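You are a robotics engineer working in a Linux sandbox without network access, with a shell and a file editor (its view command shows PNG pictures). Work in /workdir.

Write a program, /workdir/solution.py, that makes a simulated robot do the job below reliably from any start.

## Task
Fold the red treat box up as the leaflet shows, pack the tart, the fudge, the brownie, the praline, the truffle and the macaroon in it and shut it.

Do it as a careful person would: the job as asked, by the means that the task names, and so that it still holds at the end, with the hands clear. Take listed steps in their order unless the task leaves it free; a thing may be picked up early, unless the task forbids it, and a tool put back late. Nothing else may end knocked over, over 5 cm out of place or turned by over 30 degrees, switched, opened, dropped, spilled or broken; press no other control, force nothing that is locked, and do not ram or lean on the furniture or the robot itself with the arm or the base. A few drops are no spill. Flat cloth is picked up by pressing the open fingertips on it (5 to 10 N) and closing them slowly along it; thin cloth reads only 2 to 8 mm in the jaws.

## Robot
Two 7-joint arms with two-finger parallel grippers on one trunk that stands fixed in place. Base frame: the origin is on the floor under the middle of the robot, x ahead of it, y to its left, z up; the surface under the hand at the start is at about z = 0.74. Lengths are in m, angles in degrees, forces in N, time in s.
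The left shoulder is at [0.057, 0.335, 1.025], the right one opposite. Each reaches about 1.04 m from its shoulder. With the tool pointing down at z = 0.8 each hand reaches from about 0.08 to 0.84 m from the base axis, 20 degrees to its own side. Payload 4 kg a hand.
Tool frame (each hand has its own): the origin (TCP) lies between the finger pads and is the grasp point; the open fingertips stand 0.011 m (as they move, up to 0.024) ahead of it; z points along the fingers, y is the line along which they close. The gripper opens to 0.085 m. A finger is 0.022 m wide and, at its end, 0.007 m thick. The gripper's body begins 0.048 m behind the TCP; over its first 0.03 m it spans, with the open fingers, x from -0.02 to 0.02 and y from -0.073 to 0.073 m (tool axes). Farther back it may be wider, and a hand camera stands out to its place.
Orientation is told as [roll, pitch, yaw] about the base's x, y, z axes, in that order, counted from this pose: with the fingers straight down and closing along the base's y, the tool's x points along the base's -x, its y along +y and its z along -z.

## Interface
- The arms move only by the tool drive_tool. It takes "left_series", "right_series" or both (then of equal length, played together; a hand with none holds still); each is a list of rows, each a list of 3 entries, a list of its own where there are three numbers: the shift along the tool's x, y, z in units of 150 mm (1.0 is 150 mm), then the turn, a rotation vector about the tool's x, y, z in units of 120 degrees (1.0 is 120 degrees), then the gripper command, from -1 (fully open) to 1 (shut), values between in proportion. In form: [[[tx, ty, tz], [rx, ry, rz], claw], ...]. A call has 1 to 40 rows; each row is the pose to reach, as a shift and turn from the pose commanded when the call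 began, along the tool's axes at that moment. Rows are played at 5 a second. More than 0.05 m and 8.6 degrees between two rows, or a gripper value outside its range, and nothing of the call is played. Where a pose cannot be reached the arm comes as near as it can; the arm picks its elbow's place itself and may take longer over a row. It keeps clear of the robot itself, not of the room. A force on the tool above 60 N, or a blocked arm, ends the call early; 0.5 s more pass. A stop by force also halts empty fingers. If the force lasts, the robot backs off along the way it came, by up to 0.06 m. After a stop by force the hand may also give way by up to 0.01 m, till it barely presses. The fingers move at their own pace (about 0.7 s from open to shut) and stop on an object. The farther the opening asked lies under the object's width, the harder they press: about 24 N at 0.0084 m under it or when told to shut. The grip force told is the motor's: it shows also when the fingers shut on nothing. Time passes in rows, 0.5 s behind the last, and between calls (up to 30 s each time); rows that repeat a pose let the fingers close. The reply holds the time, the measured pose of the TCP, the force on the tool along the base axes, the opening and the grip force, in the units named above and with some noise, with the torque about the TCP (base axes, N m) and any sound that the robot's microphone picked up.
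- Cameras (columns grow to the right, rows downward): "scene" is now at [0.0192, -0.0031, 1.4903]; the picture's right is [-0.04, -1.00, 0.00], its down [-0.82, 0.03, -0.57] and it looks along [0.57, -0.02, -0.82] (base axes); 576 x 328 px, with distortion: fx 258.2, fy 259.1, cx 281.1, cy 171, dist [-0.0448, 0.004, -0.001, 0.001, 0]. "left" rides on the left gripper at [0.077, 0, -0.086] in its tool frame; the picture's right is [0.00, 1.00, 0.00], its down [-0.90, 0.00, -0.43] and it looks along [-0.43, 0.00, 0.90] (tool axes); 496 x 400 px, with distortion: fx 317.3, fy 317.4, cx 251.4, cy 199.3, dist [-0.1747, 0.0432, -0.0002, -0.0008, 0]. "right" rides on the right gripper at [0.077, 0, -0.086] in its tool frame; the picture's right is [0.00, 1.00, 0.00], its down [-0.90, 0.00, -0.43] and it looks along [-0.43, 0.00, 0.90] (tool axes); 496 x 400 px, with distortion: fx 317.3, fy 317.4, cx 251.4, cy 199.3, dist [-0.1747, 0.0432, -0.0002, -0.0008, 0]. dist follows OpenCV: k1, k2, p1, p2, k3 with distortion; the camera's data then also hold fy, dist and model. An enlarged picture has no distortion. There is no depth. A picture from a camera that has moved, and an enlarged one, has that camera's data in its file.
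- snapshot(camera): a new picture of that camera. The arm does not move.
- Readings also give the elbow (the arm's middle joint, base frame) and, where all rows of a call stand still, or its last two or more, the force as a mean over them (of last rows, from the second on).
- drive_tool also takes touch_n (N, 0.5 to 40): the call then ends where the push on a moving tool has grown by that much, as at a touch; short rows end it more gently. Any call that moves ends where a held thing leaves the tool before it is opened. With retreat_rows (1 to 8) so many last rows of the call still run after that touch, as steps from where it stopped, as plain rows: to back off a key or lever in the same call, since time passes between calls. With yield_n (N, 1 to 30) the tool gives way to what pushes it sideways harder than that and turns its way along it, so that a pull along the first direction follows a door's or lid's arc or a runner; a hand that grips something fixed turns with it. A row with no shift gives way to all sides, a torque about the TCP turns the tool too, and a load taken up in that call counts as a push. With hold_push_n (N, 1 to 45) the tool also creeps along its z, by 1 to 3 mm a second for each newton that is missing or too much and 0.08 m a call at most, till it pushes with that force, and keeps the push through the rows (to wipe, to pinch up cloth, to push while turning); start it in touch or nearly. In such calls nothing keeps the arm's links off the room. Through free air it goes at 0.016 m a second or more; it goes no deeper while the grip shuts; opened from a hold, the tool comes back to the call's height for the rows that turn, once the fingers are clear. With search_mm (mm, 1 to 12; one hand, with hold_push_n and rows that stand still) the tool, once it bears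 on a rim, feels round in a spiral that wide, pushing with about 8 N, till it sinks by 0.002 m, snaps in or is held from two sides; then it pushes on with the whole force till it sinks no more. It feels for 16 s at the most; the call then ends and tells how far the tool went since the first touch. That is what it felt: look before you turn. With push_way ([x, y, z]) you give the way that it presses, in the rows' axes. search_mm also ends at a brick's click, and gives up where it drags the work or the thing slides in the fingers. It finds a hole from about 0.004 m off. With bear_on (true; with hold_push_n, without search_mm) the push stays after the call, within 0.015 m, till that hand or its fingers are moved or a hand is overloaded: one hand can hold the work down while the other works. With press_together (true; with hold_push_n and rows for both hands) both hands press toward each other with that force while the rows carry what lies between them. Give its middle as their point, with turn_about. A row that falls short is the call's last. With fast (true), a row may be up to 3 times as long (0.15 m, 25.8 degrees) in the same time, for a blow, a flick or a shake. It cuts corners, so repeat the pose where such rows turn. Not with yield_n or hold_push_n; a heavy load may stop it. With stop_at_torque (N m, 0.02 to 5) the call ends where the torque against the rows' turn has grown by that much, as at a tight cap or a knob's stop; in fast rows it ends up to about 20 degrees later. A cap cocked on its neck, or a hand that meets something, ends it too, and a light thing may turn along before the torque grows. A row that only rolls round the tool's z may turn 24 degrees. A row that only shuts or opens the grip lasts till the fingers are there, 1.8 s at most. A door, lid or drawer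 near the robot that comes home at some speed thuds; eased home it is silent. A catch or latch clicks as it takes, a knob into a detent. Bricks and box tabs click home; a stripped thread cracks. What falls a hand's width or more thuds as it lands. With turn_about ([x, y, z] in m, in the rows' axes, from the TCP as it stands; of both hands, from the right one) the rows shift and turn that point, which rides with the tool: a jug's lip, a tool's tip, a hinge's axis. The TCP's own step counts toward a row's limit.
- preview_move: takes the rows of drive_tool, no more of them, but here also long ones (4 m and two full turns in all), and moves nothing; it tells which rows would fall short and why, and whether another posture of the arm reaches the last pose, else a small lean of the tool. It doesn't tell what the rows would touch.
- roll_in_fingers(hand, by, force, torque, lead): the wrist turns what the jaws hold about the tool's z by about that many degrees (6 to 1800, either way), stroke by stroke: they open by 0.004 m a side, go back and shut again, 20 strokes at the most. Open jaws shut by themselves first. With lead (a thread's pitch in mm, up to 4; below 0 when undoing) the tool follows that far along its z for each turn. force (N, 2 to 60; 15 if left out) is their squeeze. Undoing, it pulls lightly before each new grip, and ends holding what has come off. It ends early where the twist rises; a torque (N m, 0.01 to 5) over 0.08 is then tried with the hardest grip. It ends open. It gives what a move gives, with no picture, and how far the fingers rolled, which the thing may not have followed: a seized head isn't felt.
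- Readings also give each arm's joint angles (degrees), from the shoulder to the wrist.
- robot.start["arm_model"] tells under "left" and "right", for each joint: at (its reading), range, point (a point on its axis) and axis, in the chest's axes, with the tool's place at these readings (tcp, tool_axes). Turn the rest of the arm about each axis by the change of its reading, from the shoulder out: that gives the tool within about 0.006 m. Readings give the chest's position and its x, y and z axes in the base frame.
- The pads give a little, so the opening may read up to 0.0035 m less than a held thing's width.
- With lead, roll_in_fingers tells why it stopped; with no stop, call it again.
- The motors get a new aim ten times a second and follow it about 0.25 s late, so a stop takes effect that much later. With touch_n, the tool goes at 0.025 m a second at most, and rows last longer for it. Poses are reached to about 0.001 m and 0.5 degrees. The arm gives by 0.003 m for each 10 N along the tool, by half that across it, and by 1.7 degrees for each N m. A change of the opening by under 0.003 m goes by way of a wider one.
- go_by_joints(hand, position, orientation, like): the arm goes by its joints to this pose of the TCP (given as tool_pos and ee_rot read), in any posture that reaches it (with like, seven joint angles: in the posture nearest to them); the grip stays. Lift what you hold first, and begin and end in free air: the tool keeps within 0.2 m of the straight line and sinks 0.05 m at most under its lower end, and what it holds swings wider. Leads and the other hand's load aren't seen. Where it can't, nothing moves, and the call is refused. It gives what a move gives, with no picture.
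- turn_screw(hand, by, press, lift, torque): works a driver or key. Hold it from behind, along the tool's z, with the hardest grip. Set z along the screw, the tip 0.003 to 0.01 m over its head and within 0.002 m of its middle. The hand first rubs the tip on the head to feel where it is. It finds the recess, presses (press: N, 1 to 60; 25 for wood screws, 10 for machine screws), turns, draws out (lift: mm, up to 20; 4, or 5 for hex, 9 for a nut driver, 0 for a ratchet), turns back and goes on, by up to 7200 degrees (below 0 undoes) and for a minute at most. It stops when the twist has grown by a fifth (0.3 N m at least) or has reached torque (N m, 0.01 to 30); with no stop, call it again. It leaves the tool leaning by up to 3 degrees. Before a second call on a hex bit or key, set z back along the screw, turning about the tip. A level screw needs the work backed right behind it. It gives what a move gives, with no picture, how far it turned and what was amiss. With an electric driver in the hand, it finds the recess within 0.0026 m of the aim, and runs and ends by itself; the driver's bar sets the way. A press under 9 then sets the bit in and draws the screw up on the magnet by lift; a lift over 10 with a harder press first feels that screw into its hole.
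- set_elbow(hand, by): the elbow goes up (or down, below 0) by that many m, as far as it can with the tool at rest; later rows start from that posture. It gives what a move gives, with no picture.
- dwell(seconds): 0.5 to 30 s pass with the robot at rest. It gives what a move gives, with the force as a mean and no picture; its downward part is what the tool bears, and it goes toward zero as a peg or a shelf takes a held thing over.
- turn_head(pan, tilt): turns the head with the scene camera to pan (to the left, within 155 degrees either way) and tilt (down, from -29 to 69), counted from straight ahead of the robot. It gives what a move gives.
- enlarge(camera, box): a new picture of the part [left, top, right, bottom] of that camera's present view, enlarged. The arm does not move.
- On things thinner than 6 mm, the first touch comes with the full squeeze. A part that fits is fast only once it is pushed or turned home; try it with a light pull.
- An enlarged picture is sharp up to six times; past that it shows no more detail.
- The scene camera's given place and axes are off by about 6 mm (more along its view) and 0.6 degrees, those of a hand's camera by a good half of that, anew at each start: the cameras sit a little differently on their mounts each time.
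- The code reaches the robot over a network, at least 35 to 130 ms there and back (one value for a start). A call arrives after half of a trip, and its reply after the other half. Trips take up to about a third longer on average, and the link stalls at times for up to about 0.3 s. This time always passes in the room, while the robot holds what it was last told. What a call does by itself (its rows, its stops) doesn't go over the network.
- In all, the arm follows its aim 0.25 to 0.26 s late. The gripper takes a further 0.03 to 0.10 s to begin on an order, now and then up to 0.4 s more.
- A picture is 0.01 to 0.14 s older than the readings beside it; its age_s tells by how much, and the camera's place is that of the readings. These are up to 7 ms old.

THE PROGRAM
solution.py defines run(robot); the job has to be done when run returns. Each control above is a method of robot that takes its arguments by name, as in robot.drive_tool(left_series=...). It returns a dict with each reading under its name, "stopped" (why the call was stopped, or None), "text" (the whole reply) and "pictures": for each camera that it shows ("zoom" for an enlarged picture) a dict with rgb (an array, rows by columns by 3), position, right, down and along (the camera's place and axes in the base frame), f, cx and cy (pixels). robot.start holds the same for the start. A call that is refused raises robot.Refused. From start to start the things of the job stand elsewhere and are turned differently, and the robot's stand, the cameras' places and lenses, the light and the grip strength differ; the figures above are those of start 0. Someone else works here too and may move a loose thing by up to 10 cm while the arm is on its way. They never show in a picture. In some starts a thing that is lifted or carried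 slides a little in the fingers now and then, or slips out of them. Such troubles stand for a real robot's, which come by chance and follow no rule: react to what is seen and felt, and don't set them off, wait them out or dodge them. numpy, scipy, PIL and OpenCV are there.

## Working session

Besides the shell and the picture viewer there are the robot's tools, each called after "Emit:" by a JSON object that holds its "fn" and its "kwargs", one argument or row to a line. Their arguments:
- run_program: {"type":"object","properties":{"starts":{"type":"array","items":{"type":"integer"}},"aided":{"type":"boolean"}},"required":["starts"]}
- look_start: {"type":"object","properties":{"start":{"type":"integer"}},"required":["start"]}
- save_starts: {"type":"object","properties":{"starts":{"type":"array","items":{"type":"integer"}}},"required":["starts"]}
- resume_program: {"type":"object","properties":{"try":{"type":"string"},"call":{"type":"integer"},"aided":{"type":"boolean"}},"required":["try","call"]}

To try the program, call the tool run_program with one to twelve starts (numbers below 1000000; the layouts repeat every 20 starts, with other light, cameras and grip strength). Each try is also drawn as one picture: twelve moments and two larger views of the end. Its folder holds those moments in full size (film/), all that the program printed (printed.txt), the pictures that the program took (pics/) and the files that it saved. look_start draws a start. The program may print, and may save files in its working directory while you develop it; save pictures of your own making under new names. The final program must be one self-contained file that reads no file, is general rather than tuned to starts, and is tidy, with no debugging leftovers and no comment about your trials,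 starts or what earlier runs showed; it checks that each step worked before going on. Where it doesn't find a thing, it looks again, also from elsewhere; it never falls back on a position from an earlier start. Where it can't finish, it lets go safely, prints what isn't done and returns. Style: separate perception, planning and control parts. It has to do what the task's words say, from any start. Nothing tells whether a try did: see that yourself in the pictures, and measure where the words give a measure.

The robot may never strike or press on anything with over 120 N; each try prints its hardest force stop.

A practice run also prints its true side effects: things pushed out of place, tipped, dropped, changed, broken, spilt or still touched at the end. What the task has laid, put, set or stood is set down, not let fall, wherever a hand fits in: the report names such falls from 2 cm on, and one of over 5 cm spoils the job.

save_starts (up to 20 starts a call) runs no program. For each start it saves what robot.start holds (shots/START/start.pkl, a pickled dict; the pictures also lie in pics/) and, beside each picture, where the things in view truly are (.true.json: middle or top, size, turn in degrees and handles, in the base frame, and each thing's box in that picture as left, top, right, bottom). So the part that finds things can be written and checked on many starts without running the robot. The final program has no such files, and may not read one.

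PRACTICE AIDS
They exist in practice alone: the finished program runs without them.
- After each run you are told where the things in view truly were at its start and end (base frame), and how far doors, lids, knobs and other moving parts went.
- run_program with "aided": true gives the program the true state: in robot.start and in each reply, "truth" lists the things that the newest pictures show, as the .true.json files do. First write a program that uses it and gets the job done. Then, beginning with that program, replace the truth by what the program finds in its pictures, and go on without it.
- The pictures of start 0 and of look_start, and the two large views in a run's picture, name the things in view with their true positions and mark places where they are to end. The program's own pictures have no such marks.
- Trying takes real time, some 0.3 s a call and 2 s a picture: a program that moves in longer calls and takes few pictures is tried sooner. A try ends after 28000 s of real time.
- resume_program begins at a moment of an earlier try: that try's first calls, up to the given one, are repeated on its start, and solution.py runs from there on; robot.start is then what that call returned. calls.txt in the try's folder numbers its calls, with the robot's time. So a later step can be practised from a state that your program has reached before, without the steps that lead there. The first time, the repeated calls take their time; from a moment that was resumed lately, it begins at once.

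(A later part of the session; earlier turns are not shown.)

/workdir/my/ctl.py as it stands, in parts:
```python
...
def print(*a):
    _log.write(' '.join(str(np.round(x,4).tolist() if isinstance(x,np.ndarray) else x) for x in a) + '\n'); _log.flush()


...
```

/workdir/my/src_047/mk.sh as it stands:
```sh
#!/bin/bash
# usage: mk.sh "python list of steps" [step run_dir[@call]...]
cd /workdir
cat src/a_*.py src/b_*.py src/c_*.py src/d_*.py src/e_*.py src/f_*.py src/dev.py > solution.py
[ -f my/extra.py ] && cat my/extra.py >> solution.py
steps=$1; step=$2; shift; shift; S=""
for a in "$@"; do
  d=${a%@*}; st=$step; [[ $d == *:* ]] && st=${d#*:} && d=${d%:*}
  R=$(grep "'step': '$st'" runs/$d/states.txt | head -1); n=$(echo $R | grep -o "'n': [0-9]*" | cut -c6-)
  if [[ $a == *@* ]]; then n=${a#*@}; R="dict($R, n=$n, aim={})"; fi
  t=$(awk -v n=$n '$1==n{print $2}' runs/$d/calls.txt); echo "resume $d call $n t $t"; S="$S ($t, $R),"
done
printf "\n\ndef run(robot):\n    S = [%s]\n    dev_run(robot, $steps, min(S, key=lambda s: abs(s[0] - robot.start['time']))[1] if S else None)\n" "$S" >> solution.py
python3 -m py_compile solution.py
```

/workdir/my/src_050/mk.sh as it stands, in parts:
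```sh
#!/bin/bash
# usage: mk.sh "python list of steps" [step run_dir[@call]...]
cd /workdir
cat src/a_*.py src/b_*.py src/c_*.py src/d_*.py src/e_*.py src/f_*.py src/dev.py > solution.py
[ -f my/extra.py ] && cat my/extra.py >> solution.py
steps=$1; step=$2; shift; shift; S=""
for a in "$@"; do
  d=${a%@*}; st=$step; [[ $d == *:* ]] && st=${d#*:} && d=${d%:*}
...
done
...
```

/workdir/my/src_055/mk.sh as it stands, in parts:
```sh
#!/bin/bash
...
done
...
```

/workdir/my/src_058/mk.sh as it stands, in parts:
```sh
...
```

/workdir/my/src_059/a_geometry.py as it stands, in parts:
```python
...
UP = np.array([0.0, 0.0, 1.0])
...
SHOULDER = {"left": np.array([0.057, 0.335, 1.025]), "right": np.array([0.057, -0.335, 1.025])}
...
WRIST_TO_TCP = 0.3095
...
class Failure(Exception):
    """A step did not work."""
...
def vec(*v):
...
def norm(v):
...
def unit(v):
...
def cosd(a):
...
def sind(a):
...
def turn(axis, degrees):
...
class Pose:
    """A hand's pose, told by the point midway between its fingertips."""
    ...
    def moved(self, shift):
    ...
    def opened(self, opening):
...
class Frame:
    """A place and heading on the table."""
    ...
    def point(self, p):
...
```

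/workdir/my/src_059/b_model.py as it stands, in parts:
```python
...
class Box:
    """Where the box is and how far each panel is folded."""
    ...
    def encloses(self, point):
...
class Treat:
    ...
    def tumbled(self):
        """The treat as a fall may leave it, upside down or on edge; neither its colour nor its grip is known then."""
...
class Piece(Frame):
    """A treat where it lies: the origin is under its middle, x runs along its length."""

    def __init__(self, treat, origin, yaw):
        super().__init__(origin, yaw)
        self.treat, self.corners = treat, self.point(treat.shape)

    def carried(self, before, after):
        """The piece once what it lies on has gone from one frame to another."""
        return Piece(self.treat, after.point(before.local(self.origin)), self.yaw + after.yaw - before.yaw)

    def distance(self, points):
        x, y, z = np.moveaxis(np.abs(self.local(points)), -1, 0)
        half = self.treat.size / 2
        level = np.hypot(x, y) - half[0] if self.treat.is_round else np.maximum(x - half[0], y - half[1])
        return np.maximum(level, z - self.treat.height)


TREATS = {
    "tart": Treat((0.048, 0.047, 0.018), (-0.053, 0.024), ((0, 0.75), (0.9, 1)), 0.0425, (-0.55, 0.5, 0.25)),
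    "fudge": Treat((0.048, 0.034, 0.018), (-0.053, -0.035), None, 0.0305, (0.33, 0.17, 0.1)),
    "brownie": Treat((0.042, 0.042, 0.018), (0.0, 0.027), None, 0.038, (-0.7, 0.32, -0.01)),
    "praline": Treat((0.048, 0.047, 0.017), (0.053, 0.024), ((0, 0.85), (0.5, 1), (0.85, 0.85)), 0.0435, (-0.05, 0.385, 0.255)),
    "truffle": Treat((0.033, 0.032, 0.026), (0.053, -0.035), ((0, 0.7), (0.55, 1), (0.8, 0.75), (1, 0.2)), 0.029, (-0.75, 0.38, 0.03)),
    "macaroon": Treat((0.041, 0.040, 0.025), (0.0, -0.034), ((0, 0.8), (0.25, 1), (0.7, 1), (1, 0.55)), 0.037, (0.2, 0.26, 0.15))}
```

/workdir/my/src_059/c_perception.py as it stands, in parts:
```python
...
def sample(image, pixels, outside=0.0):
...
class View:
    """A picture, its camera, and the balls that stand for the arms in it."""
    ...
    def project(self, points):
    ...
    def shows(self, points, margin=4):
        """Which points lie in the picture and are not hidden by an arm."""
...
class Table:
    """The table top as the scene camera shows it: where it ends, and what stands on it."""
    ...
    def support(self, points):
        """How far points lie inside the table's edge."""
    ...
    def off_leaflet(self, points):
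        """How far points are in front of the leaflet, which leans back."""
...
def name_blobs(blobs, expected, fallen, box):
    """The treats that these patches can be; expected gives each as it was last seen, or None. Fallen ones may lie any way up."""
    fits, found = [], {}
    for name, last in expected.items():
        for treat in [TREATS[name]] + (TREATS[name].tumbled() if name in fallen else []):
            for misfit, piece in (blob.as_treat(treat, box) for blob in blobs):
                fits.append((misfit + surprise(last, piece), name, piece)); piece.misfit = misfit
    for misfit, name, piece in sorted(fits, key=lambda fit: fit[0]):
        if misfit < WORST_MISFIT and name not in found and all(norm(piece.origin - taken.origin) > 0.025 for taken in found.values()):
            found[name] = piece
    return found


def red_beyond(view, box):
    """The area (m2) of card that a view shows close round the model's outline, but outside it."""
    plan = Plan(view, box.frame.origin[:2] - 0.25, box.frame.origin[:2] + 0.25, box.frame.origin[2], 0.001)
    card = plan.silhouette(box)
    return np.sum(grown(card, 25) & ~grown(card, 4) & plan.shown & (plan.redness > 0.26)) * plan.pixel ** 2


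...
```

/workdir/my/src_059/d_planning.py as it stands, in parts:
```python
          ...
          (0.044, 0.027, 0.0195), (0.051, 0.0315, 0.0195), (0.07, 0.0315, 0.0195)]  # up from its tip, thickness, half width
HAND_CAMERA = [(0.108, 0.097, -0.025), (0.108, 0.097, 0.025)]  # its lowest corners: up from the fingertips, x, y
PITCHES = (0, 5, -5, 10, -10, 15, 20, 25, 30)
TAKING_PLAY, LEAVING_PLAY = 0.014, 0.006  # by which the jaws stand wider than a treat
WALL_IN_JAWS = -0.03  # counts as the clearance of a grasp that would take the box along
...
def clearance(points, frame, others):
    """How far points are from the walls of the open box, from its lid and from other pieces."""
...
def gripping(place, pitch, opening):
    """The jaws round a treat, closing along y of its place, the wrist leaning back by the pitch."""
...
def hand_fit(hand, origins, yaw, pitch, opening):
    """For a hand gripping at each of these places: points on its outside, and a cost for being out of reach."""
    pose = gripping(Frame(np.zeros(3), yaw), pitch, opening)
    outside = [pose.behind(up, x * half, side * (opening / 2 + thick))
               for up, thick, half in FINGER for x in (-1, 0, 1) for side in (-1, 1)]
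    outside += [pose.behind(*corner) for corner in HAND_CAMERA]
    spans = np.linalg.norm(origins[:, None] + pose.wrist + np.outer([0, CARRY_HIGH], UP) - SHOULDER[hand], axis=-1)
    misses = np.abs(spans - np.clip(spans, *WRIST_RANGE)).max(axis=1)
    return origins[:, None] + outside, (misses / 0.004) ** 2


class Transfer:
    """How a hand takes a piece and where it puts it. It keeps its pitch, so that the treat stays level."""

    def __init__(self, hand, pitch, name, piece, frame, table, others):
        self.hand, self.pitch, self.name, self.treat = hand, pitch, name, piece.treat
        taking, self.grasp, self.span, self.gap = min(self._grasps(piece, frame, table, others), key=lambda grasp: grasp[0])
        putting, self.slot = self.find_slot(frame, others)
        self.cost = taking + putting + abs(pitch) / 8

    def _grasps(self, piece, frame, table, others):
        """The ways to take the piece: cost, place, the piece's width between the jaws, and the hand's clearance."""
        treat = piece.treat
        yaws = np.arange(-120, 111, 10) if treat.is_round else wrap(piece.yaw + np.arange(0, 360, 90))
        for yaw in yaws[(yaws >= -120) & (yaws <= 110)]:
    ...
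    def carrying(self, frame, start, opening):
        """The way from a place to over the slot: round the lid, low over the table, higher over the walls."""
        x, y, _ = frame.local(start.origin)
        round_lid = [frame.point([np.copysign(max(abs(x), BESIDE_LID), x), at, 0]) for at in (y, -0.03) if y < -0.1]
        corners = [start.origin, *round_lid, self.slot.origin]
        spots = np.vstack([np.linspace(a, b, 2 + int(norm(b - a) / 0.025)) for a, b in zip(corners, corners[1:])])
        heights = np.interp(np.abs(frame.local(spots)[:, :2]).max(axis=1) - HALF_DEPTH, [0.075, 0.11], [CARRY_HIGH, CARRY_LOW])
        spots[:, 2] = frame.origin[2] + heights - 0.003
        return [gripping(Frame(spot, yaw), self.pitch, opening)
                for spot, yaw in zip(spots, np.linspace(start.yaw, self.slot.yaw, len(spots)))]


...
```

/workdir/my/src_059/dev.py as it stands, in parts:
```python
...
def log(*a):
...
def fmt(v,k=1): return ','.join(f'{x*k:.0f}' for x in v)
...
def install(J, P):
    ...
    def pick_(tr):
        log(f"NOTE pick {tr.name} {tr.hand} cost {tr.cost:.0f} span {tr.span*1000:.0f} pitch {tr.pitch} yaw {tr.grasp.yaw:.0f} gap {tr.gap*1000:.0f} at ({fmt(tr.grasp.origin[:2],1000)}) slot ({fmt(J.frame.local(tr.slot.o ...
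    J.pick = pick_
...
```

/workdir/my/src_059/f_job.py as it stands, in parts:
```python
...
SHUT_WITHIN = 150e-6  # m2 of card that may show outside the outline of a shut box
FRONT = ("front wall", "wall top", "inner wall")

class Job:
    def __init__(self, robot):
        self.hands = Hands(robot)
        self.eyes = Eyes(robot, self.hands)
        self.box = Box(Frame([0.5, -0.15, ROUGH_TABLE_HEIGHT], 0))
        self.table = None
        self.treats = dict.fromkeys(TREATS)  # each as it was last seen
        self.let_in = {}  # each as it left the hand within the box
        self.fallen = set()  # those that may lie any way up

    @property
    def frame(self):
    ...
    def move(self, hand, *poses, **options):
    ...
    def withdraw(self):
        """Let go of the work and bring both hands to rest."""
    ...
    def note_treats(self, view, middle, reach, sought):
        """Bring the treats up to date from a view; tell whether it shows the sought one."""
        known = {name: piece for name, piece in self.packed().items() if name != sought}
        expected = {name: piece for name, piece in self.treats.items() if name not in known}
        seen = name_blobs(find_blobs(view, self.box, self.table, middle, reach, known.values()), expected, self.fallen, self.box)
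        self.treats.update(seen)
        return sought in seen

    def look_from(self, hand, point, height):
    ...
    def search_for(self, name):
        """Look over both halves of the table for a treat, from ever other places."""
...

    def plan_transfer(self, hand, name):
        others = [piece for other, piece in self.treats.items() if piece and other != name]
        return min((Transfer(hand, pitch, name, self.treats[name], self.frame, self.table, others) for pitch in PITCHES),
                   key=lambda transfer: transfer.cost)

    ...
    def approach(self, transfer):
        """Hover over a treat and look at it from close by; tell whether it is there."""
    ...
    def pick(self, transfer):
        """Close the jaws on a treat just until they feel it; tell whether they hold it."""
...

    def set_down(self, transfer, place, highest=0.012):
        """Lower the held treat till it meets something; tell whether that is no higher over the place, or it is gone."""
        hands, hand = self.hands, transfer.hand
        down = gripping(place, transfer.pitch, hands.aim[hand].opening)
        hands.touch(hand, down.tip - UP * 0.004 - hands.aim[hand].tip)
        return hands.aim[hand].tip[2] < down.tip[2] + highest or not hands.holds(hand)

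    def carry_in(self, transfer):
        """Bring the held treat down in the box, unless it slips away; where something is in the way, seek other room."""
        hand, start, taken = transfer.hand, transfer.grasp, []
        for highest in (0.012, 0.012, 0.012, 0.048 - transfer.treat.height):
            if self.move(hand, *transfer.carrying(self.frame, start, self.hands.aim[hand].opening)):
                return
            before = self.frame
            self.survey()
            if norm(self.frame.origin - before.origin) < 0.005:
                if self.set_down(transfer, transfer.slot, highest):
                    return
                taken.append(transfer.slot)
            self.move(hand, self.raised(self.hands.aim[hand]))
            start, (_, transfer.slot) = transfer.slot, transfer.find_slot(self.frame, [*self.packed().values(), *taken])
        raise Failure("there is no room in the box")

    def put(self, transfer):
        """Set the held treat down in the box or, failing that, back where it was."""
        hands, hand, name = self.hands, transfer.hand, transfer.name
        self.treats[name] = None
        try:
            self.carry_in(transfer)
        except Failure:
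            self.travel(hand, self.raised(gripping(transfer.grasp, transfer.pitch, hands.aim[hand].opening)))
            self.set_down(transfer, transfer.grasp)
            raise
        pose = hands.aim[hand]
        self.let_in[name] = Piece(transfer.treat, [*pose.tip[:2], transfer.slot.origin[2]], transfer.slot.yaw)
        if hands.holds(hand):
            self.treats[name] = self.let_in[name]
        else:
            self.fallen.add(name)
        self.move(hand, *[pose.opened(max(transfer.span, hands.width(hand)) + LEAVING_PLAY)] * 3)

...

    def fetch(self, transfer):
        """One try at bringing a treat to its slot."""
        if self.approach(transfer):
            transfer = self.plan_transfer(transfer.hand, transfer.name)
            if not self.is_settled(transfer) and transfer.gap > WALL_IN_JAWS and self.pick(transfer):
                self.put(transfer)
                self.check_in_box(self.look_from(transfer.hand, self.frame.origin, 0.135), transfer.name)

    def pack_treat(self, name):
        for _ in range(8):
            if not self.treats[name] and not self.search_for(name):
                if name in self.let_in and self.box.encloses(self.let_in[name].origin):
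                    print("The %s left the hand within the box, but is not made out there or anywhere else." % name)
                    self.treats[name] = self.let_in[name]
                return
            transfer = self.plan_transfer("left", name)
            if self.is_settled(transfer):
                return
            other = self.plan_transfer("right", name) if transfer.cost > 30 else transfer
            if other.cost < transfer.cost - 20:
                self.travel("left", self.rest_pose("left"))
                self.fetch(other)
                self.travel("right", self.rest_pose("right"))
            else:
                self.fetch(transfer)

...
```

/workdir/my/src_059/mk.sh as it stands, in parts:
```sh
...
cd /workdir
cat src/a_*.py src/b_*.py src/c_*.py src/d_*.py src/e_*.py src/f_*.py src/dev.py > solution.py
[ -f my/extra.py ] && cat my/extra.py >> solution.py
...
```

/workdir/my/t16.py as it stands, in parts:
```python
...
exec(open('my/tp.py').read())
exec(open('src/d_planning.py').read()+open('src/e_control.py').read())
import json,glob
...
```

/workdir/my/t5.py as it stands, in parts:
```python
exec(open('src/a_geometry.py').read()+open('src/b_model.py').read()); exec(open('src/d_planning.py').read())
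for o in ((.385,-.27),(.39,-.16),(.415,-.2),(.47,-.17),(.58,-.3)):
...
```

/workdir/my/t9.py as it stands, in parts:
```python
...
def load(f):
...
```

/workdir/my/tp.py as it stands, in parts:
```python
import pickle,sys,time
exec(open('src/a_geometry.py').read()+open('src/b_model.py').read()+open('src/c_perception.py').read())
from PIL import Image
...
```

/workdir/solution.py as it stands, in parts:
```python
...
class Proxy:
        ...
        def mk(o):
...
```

View /workdir/my/m1.png

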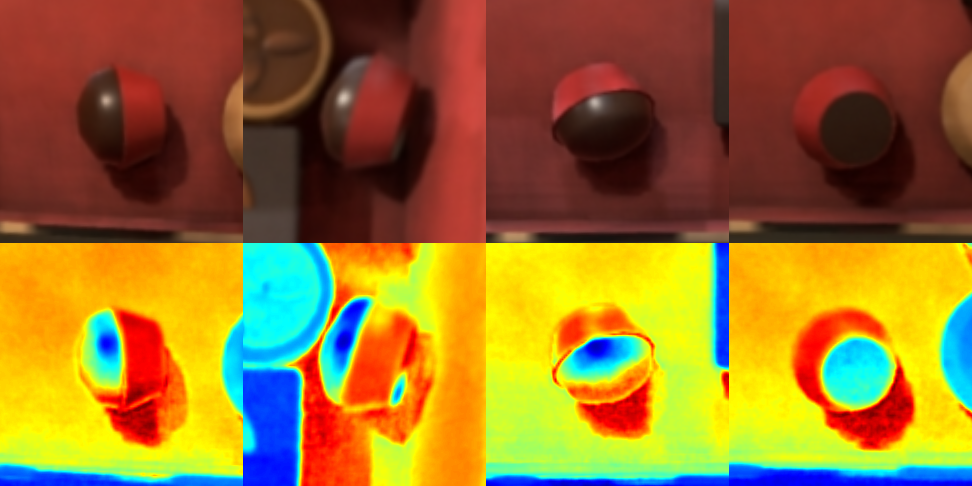

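```bash
cd /workdir; python3 - <<'E'
import re
def sub(f,a,b,n=1):
    s=open(f).read(); assert s.count(a)==n,(f,a,s.count(a)); open(f,'w').write(s.replace(a,b))
B,C,D,F='src/b_model.py','src/c_perception.py','src/d_planning.py','src/f_job.py'
sub(B,'''    """A treat where it lies: the origin is under its middle, x runs along its length."""

    def __init__(self, treat, origin, yaw):
        super().__init__(origin, yaw)
        self.treat, self.corners = treat, self.point(treat.shape)
''','''    """A treat where it lies: the origin is under its middle, x runs along its length; top is where its top points."""

    def __init__(self, treat, origin, yaw):
        super().__init__(origin, yaw)
        self.treat, self.corners, self.top = treat, self.point(treat.shape), UP
''')
sub(B,'''0.037, (0.2, 0.26, 0.15))}
''','''0.037, (0.2, 0.26, 0.15))}
ROLLER = "truffle"  # nearly a ball, with a band of red paper round it
ROLLER_BAND = (-0.73, 0.08)  # along its axis, as shares of its radius
''')
sub(C,'; piece.misfit = misfit','')
sub(C,'''def red_beyond(view, box):''','''def find_top(view, piece):
    """The way in which the top of the rolling treat points, from where its red band shows."""
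    up, around = np.linspace(1, -1, 600), np.arange(600) * 137.5
    ways = np.stack([np.sqrt(1 - up ** 2) * cosd(around), np.sqrt(1 - up ** 2) * sind(around), up], axis=1)
    middle = piece.origin + UP * 0.014
    facing = ways[ways @ unit(view.eye - middle) > 0.35]
    red = sample(view.redness, view.project(middle + facing * piece.treat.size[0] / 2)) > 0.26
    in_band = np.digitize(ways @ facing.T, ROLLER_BAND) == 1
    return ways[np.sum(in_band == red, axis=1).argmax()]


def red_beyond(view, box):''')
sub(D,'''HAND_CAMERA = [(0.108, 0.097, -0.025), (0.108, 0.097, 0.025)]  # its lowest corners: up from the fingertips, x, y
PITCHES = (0, 5, -5, 10, -10, 15, 20, 25, 30)
''','''HAND_BODY = [(0.108, 0.097, -0.025), (0.108, 0.097, 0.025), (0.109, -0.055, -0.03), (0.109, -0.055, 0.03),
             (0.2, 0.05, 0), (0.2, -0.05, 0), (0.33, 0.06, 0), (0.33, -0.06, 0)]  # up from the fingertips, x, y
''')
sub(D,'for corner in HAND_CAMERA]','for corner in HAND_BODY]')
sub(D,'''    def __init__(self, hand, pitch, name, piece, frame, table, others):
        self.hand, self.pitch, self.name, self.treat = hand, pitch, name, piece.treat
        taking, self.grasp, self.span, self.gap = min(self._grasps(piece, frame, table, others), key=lambda grasp: grasp[0])
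        putting, self.slot = self.find_slot(frame, others)
        self.cost = taking + putting + abs(pitch) / 8

    def _grasps(self, piece, frame, table, others):
        """The ways to take the piece: cost, place, the piece's width between the jaws, and the hand's clearance."""
        treat = piece.treat
''','''    PITCHES = [(pitch, pitch) for pitch in (0, 5, -5, 10, -10, 15, 20, 25, 30)]  # at taking and at putting

    def __init__(self, hand, pitches, name, piece, frame, table, others):
        self.hand, self.name, self.treat, self.table = hand, name, piece.treat, table
        self.pitch, self.last_pitch = pitches
        taking, self.grasp, self.span, self.gap = min(self._grasps(piece, frame, others), key=lambda grasp: grasp[0])
        putting, self.slot = self.find_slot(frame, others)
        self.cost = taking + putting + abs(self.pitch) / 8

    def _grasps(self, piece, frame, others):
        """The ways to take the piece: cost, place, the piece's width between the jaws, and the hand's clearance."""
        treat, table = piece.treat, self.table
''')
sub(D,'''        return [gripping(Frame(spot, yaw), self.pitch, opening)
                for spot, yaw in zip(spots, np.linspace(start.yaw, self.slot.yaw, len(spots)))]
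''','''        turns = np.linspace((start.yaw, self.pitch), (self.slot.yaw, self.last_pitch), len(spots))
        return [gripping(Frame(spot, yaw), pitch, opening) for spot, (yaw, pitch) in zip(spots, turns)]


class Righting(Transfer):
    """A transfer to bare table on which the hand changes its pitch, to turn a tumbled piece back."""

    PITCHES = [(first, last) for first in range(-30, 46, 15) for last in range(-30, 46, 15) if abs(last - first) >= 30]

    def _strain(self, origins, yaw, pitch):
        """A cost for leaning towards or away from the shoulder rather than across, and for leaning out to the side."""
        lean = Frame(np.zeros(3), yaw).way([-sind(pitch), 0, 0])
        out = origins[:, :2] - SHOULDER[self.hand][:2]
        radial = out @ lean[:2] / np.linalg.norm(out, axis=1)
        return (radial / 0.25) ** 2 + (np.maximum(np.abs(origins[:, 1] + lean[1] * WRIST_TO_TCP) - 0.38, 0) / 0.008) ** 2

    def _grasps(self, piece, frame, others):
        for cost, grasp, span, gap in super()._grasps(piece, frame, others):
            top = turn(grasp.axes[:, 1], self.pitch - self.last_pitch) @ piece.top
            tilt = np.degrees(np.arctan2(norm(top[:2]), top[2]))
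            yield cost + tilt / 4 + self._strain(grasp.origin[None], grasp.yaw, self.pitch)[0], grasp, span, gap

    def find_slot(self, frame, others):
        """The cost and the place of a spot near by where the piece may roll a little."""
        shifts = np.stack(np.meshgrid(*[np.arange(-0.15, 0.151, 0.03)] * 2, [0.0]), axis=-1).reshape(-1, 3)
        origins, options = vec(*self.grasp.origin[:2], frame.origin[2]) + shifts, []
        room = np.min([clearance(origins, frame, others), self.table.support(origins), self.table.off_leaflet(origins)], axis=0)
        for yaw in range(-90, 91, 30):
            outside, cost = hand_fit(self.hand, origins, yaw, self.last_pitch, self.span + LEAVING_PLAY)
            gap = np.minimum(clearance(outside, frame, others), self.table.off_leaflet(outside)).min(axis=1)
            cost += (np.maximum(np.maximum(0.07 - room, 0.02 - gap), 0) / 0.005) ** 2 + self._strain(origins, yaw, self.last_pitch)
            cost += np.linalg.norm(shifts, axis=1) / 0.06 + abs(yaw - self.grasp.yaw) / 90
            options.append((cost.min(), Piece(self.treat, origins[cost.argmin()], yaw)))
        return min(options, key=lambda option: option[0])
''')
sub(F,'''        self.fallen = set()  # those that may lie any way up
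''','''        self.fallen = set()  # those that may lie any way up
        self.rightings = 0
''')
sub(F,'''        self.treats.update(seen)
        return sought in seen
''','''        if ROLLER in seen and ROLLER in self.fallen and not self.box.encloses(seen[ROLLER].origin):
            seen[ROLLER].top = find_top(view, seen[ROLLER])
        self.treats.update(seen)
        return sought in seen
''')
sub(F,'''    def plan_transfer(self, hand, name):
''','''    def plan_transfer(self, hand, name, kind=Transfer):
''')
sub(F,'''(Transfer(hand, pitch, name, self.treats[name], self.frame, self.table, others) for pitch in PITCHES),''',
'''(kind(hand, pitches, name, self.treats[name], self.frame, self.table, others) for pitches in kind.PITCHES),''')
sub(F,'''    def set_down(self, transfer, place, highest=0.012):
        """Lower the held treat till it meets something; tell whether that is no higher over the place, or it is gone."""
        hands, hand = self.hands, transfer.hand
        down = gripping(place, transfer.pitch, hands.aim[hand].opening)
''','''    def set_down(self, hand, place, pitch, highest=0.012):
        """Lower the held treat till it meets something; tell whether that is no higher over the place, or it is gone."""
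        hands = self.hands
        down = gripping(place, pitch, hands.aim[hand].opening)
''')
sub(F,'self.set_down(transfer, transfer.slot, highest)','self.set_down(hand, transfer.slot, transfer.last_pitch, highest)')
sub(F,'self.set_down(transfer, transfer.grasp)','self.set_down(hand, transfer.grasp, transfer.pitch)')
sub(F,'"""Bring the held treat down in the box, unless','"""Bring the held treat down in its slot, unless')
sub(F,'"""Set the held treat down in the box or, failing','"""Set the held treat down in its slot or, failing')
sub(F,'self.let_in = {}  # each as it left the hand within the box','self.released = {}  # each as it last left the hand')
s=open(F).read(); open(F,'w').write(s.replace('self.let_in','self.released'))
sub(F,'''    def fetch(self, transfer):
        """One try at bringing a treat to its slot."""
        if self.approach(transfer):
''','''    def set_upright(self, hand, name):
        """Turn a treat that has rolled over back towards upright, where there is room; tell whether that was tried."""
        if self.treats[name].top[2] > cosd(45) or self.rightings >= MOST_RIGHTINGS:
            return False
        righting = self.plan_transfer(hand, name, Righting)
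        if righting.cost > 60:
            return False
        self.rightings += 1
        try:
            if self.pick(righting):
                self.put(righting)
        except Failure:
            self.withdraw()
        return True

    def fetch(self, transfer):
        """One try at bringing a treat to its slot."""
        if self.approach(transfer) and not self.set_upright(transfer.hand, transfer.name):
''')
sub(F,'''        for _ in range(8):
            if not self.treats[name] and''','''        for _ in range(8 + MOST_RIGHTINGS):
            if not self.treats[name] and''')
sub(F,'''FRONT = ("front wall"''','''MOST_RIGHTINGS = 6
FRONT = ("front wall"''')
sub('src/dev.py','''pitch {tr.pitch} yaw''','''pitch {tr.pitch}>{tr.last_pitch} top ({fmt(J.treats[tr.name].top,100)}) yaw''')
E
cat > my/extra.py <<'E'


def drill(J):
    H = J.hands; rng = np.random.default_rng(int(H.reply['time'] * 1000)); name = 'truffle'; P = H.robot
    def close_look():
        for _ in range(4):
            if not J.treats[name] and not J.search_for(name): raise Failure('lost')
            if J.approach(J.plan_transfer('left', name)): return
        raise Failure('no close look')
    close_look()
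    while H.reply['time'] < 520:
        for _ in range(1 + (rng.random() < 0.4)):
            others = [p for o, p in J.treats.items() if p and o != name]
            pc = J.treats[name]; a = rng.uniform(0, 360)
            pc.top = vec(cosd(a), sind(a), 0) if pc.top[2] > .7 else -pc.top
            tr = J.plan_transfer('left', name, Righting)
            log('NOTE tumble')
            if J.pick(tr):
                way = tr.carrying(J.frame, tr.grasp, H.aim['left'].opening); p = way[-1].moved(-UP * rng.uniform(0, .02))
                p = Pose(p.tip, turn(p.axes[:, 1], 0) @ p.axes, p.opening)
                J.move('left', *way, p, p.opened(.06), p.opened(.06), p.opened(.06), slack=.05)
                J.treats[name] = tr.slot
            J.fallen.add(name); close_look()
        J.rightings = 0; t0 = P.truth[name].get('tilt', 0); seq = [t0]
        while J.set_upright('left', name):
            close_look(); seq.append(P.truth[name].get('tilt', 0))
        log('RESULT', seq, 'seen %.0f' % np.degrees(np.arccos(J.treats[name].top[2])), 'at', fmt(J.treats[name].origin, 1000))
E
src/mk.sh "['find_blank','slide_blank',drill]"; python3 my/chk.py /workdir/solution.py | grep -v "no attr Piece"
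cat > /tmp/t27.py <<'E'
import pickle,sys,time,zlib,base64,ast
exec(''.join(open('/workdir/src/'+f).read() for f in ('a_geometry.py','b_model.py','c_perception.py','d_planning.py')))
d=pickle.load(open('/workdir/runs/059_start44/tr54.pkl','rb'))
box=Box(Frame(*d['box'][:2]),d['box'][2]); sv=pickle.load(open('/workdir/runs/059_start44/sv01.pkl','rb'))
table=Table(View('scene',sv['wide'][0],[],sv['wide'][1]),Box(Frame(*sv['box'][:2])))
others=[Piece(TREATS[n],*p) for n,p in d['before'].items() if n!='truffle']
for at in ((.525,.334),(.36,.1),(.7,.15),(.5,.08)):
  for tilt in (71,151):
    for h in range(0,360,60):
        p=Piece(TREATS['truffle'].tumbled()[0],[*at,.74],0); p.top=vec(sind(tilt)*cosd(h),sind(tilt)*sind(h),cosd(tilt)); t=time.time()
        r=min((Righting('left',q,'truffle',p,box.frame,table,others) for q in Righting.PITCHES),key=lambda r:r.cost)
        print(at,tilt,h,'cost %.0f'%r.cost,r.pitch,r.last_pitch,'yaw',r.grasp.yaw,r.slot.yaw,np.round(r.slot.origin[:2]-at,2),'%.1fs'%(time.time()-t))
E
python3 /tmp/t27.py
```

```text
no attr Righting hand
no attr Righting last_pitch
no attr Righting hand
no attr Righting span
no attr Righting last_pitch
no attr Righting pitch
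no attr Righting last_pitch
no attr Righting table
no attr Righting table
no attr Righting treat
no attr Righting pitch
no attr Righting grasp
no attr Righting table
no attr Righting grasp
(0.525, 0.334) 71 0 cost 7 -15 45 yaw 0.0 90.0 [0. 0.] 2.7s
(0.525, 0.334) 71 60 cost 8 0 45 yaw 60.0 90.0 [0. 0.] 2.8s
(0.525, 0.334) 71 120 cost 10 0 45 yaw 110.0 90.0 [0. 0.] 2.8s
(0.525, 0.334) 71 180 cost 10 15 -30 yaw 0.0 -90.0 [0. 0.] 2.8s
(0.525, 0.334) 71 240 cost 10 30 -30 yaw 60.0 -90.0 [0. 0.] 2.7s
(0.525, 0.334) 71 300 cost 7 -15 45 yaw -60.0 90.0 [0. 0.] 2.6s
(0.525, 0.334) 151 0 cost 27 -15 45 yaw 0.0 90.0 [0. 0.] 2.7s
(0.525, 0.334) 151 60 cost 27 -15 45 yaw 40.0 90.0 [0. 0.] 2.8s
(0.525, 0.334) 151 120 cost 29 0 45 yaw 90.0 90.0 [0. 0.] 2.8s
(0.525, 0.334) 151 180 cost 30 15 -30 yaw 0.0 -90.0 [0. 0.] 2.8s
(0.525, 0.334) 151 240 cost 27 -30 45 yaw -90.0 90.0 [0. 0.] 2.7s
(0.525, 0.334) 151 300 cost 26 -30 45 yaw -70.0 90.0 [0. 0.] 2.8s
(0.36, 0.1) 71 0 cost 7 -15 45 yaw 0.0 60.0 [0.06 0.03] 3.1s
(0.36, 0.1) 71 60 cost 7 -15 45 yaw 60.0 60.0 [0.06 0.03] 2.8s
(0.36, 0.1) 71 120 cost 12 -15 45 yaw 110.0 60.0 [0.06 0.03] 2.7s
(0.36, 0.1) 71 180 cost 11 30 -30 yaw 0.0 60.0 [0.06 0.03] 2.7s
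(0.36, 0.1) 71 240 cost 8 30 -30 yaw 60.0 60.0 [0.06 0.03] 2.7s
(0.36, 0.1) 71 300 cost 9 -15 45 yaw -60.0 60.0 [0.06 0.03] 2.7s
(0.36, 0.1) 151 0 cost 26 -30 45 yaw 20.0 60.0 [0.06 0.03] 2.8s
(0.36, 0.1) 151 60 cost 25 -30 45 yaw 50.0 60.0 [0.06 0.03] 2.6s
(0.36, 0.1) 151 120 cost 28 -30 45 yaw 80.0 60.0 [0.06 0.03] 2.5s
(0.36, 0.1) 151 180 cost 28 45 -30 yaw 30.0 60.0 [0.06 0.03] 2.5s
(0.36, 0.1) 151 240 cost 26 45 -30 yaw 50.0 60.0 [0.06 0.03] 2.5s
(0.36, 0.1) 151 300 cost 29 -15 45 yaw -50.0 60.0 [0.06 0.03] 2.7s
(0.7, 0.15) 71 0 cost 9 0 45 yaw 10.0 60.0 [-0.03  0.03] 2.5s
(0.7, 0.15) 71 60 cost 7 -15 45 yaw 60.0 60.0 [-0.03  0.03] 2.6s
(0.7, 0.15) 71 120 cost 10 -15 45 yaw 110.0 60.0 [-0.03  0.03] 2.6s
(0.7, 0.15) 71 180 cost 11 15 -30 yaw 0.0 60.0 [-0.03  0.03] 2.6s
(0.7, 0.15) 71 240 cost 11 0 45 yaw -110.0 -90.0 [-0.06  0.  ] 2.5s
(0.7, 0.15) 71 300 cost 13 0 45 yaw -20.0 60.0 [-0.03  0.03] 2.6s
(0.7, 0.15) 151 0 cost 29 0 45 yaw 10.0 60.0 [-0.03  0.03] 2.7s
(0.7, 0.15) 151 60 cost 25 -30 45 yaw 70.0 60.0 [-0.03  0.03] 2.6s
(0.7, 0.15) 151 120 cost 27 -30 45 yaw 90.0 60.0 [-0.03  0.03] 2.8s
(0.7, 0.15) 151 180 cost 31 15 -30 yaw 10.0 60.0 [-0.03  0.03] 2.8s
(0.7, 0.15) 151 240 cost 31 0 45 yaw -110.0 -90.0 [-0.06  0.  ] 2.7s
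(0.7, 0.15) 151 300 cost 30 0 45 yaw -20.0 60.0 [-0.03  0.03] 2.5s
(0.5, 0.08) 71 0 cost 16 -30 30 yaw 40.0 60.0 [0.   0.06] 2.6s
(0.5, 0.08) 71 60 cost 7 -15 45 yaw 60.0 60.0 [-0.06  0.06] 2.7s
(0.5, 0.08) 71 120 cost 11 -15 45 yaw 110.0 60.0 [-0.06  0.06] 2.8s
(0.5, 0.08) 71 180 cost 18 0 -30 yaw 70.0 60.0 [0.   0.03] 2.7s
(0.5, 0.08) 71 240 cost 12 0 45 yaw -110.0 -90.0 [0.   0.03] 2.5s
(0.5, 0.08) 71 300 cost 11 0 45 yaw -70.0 -90.0 [0.   0.03] 2.5s
(0.5, 0.08) 151 0 cost 27 -30 45 yaw 40.0 60.0 [-0.06  0.06] 2.6s
(0.5, 0.08) 151 60 cost 25 -30 45 yaw 60.0 60.0 [-0.06  0.06] 2.6s
(0.5, 0.08) 151 120 cost 28 -30 45 yaw 80.0 60.0 [-0.06  0.06] 2.6s
(0.5, 0.08) 151 180 cost 34 -15 45 yaw 110.0 60.0 [-0.06  0.06] 2.5s
(0.5, 0.08) 151 240 cost 30 -15 45 yaw -100.0 -90.0 [0.   0.03] 2.6s
(0.5, 0.08) 151 300 cost 30 -15 45 yaw -90.0 -90.0 [0.   0.03] 2.7s
```

```bash
cd /workdir
tail -5 solution.py; grep -c "class Righting" solution.py; ls runs | tail -3
```

```text
def run(robot):
    S = []
    dev_run(robot, ['find_blank','slide_blank',drill], min(S, key=lambda s: abs(s[0] - robot.start['time']))[1] if S else None)
1
059_start49
059_start50
059_start51
```

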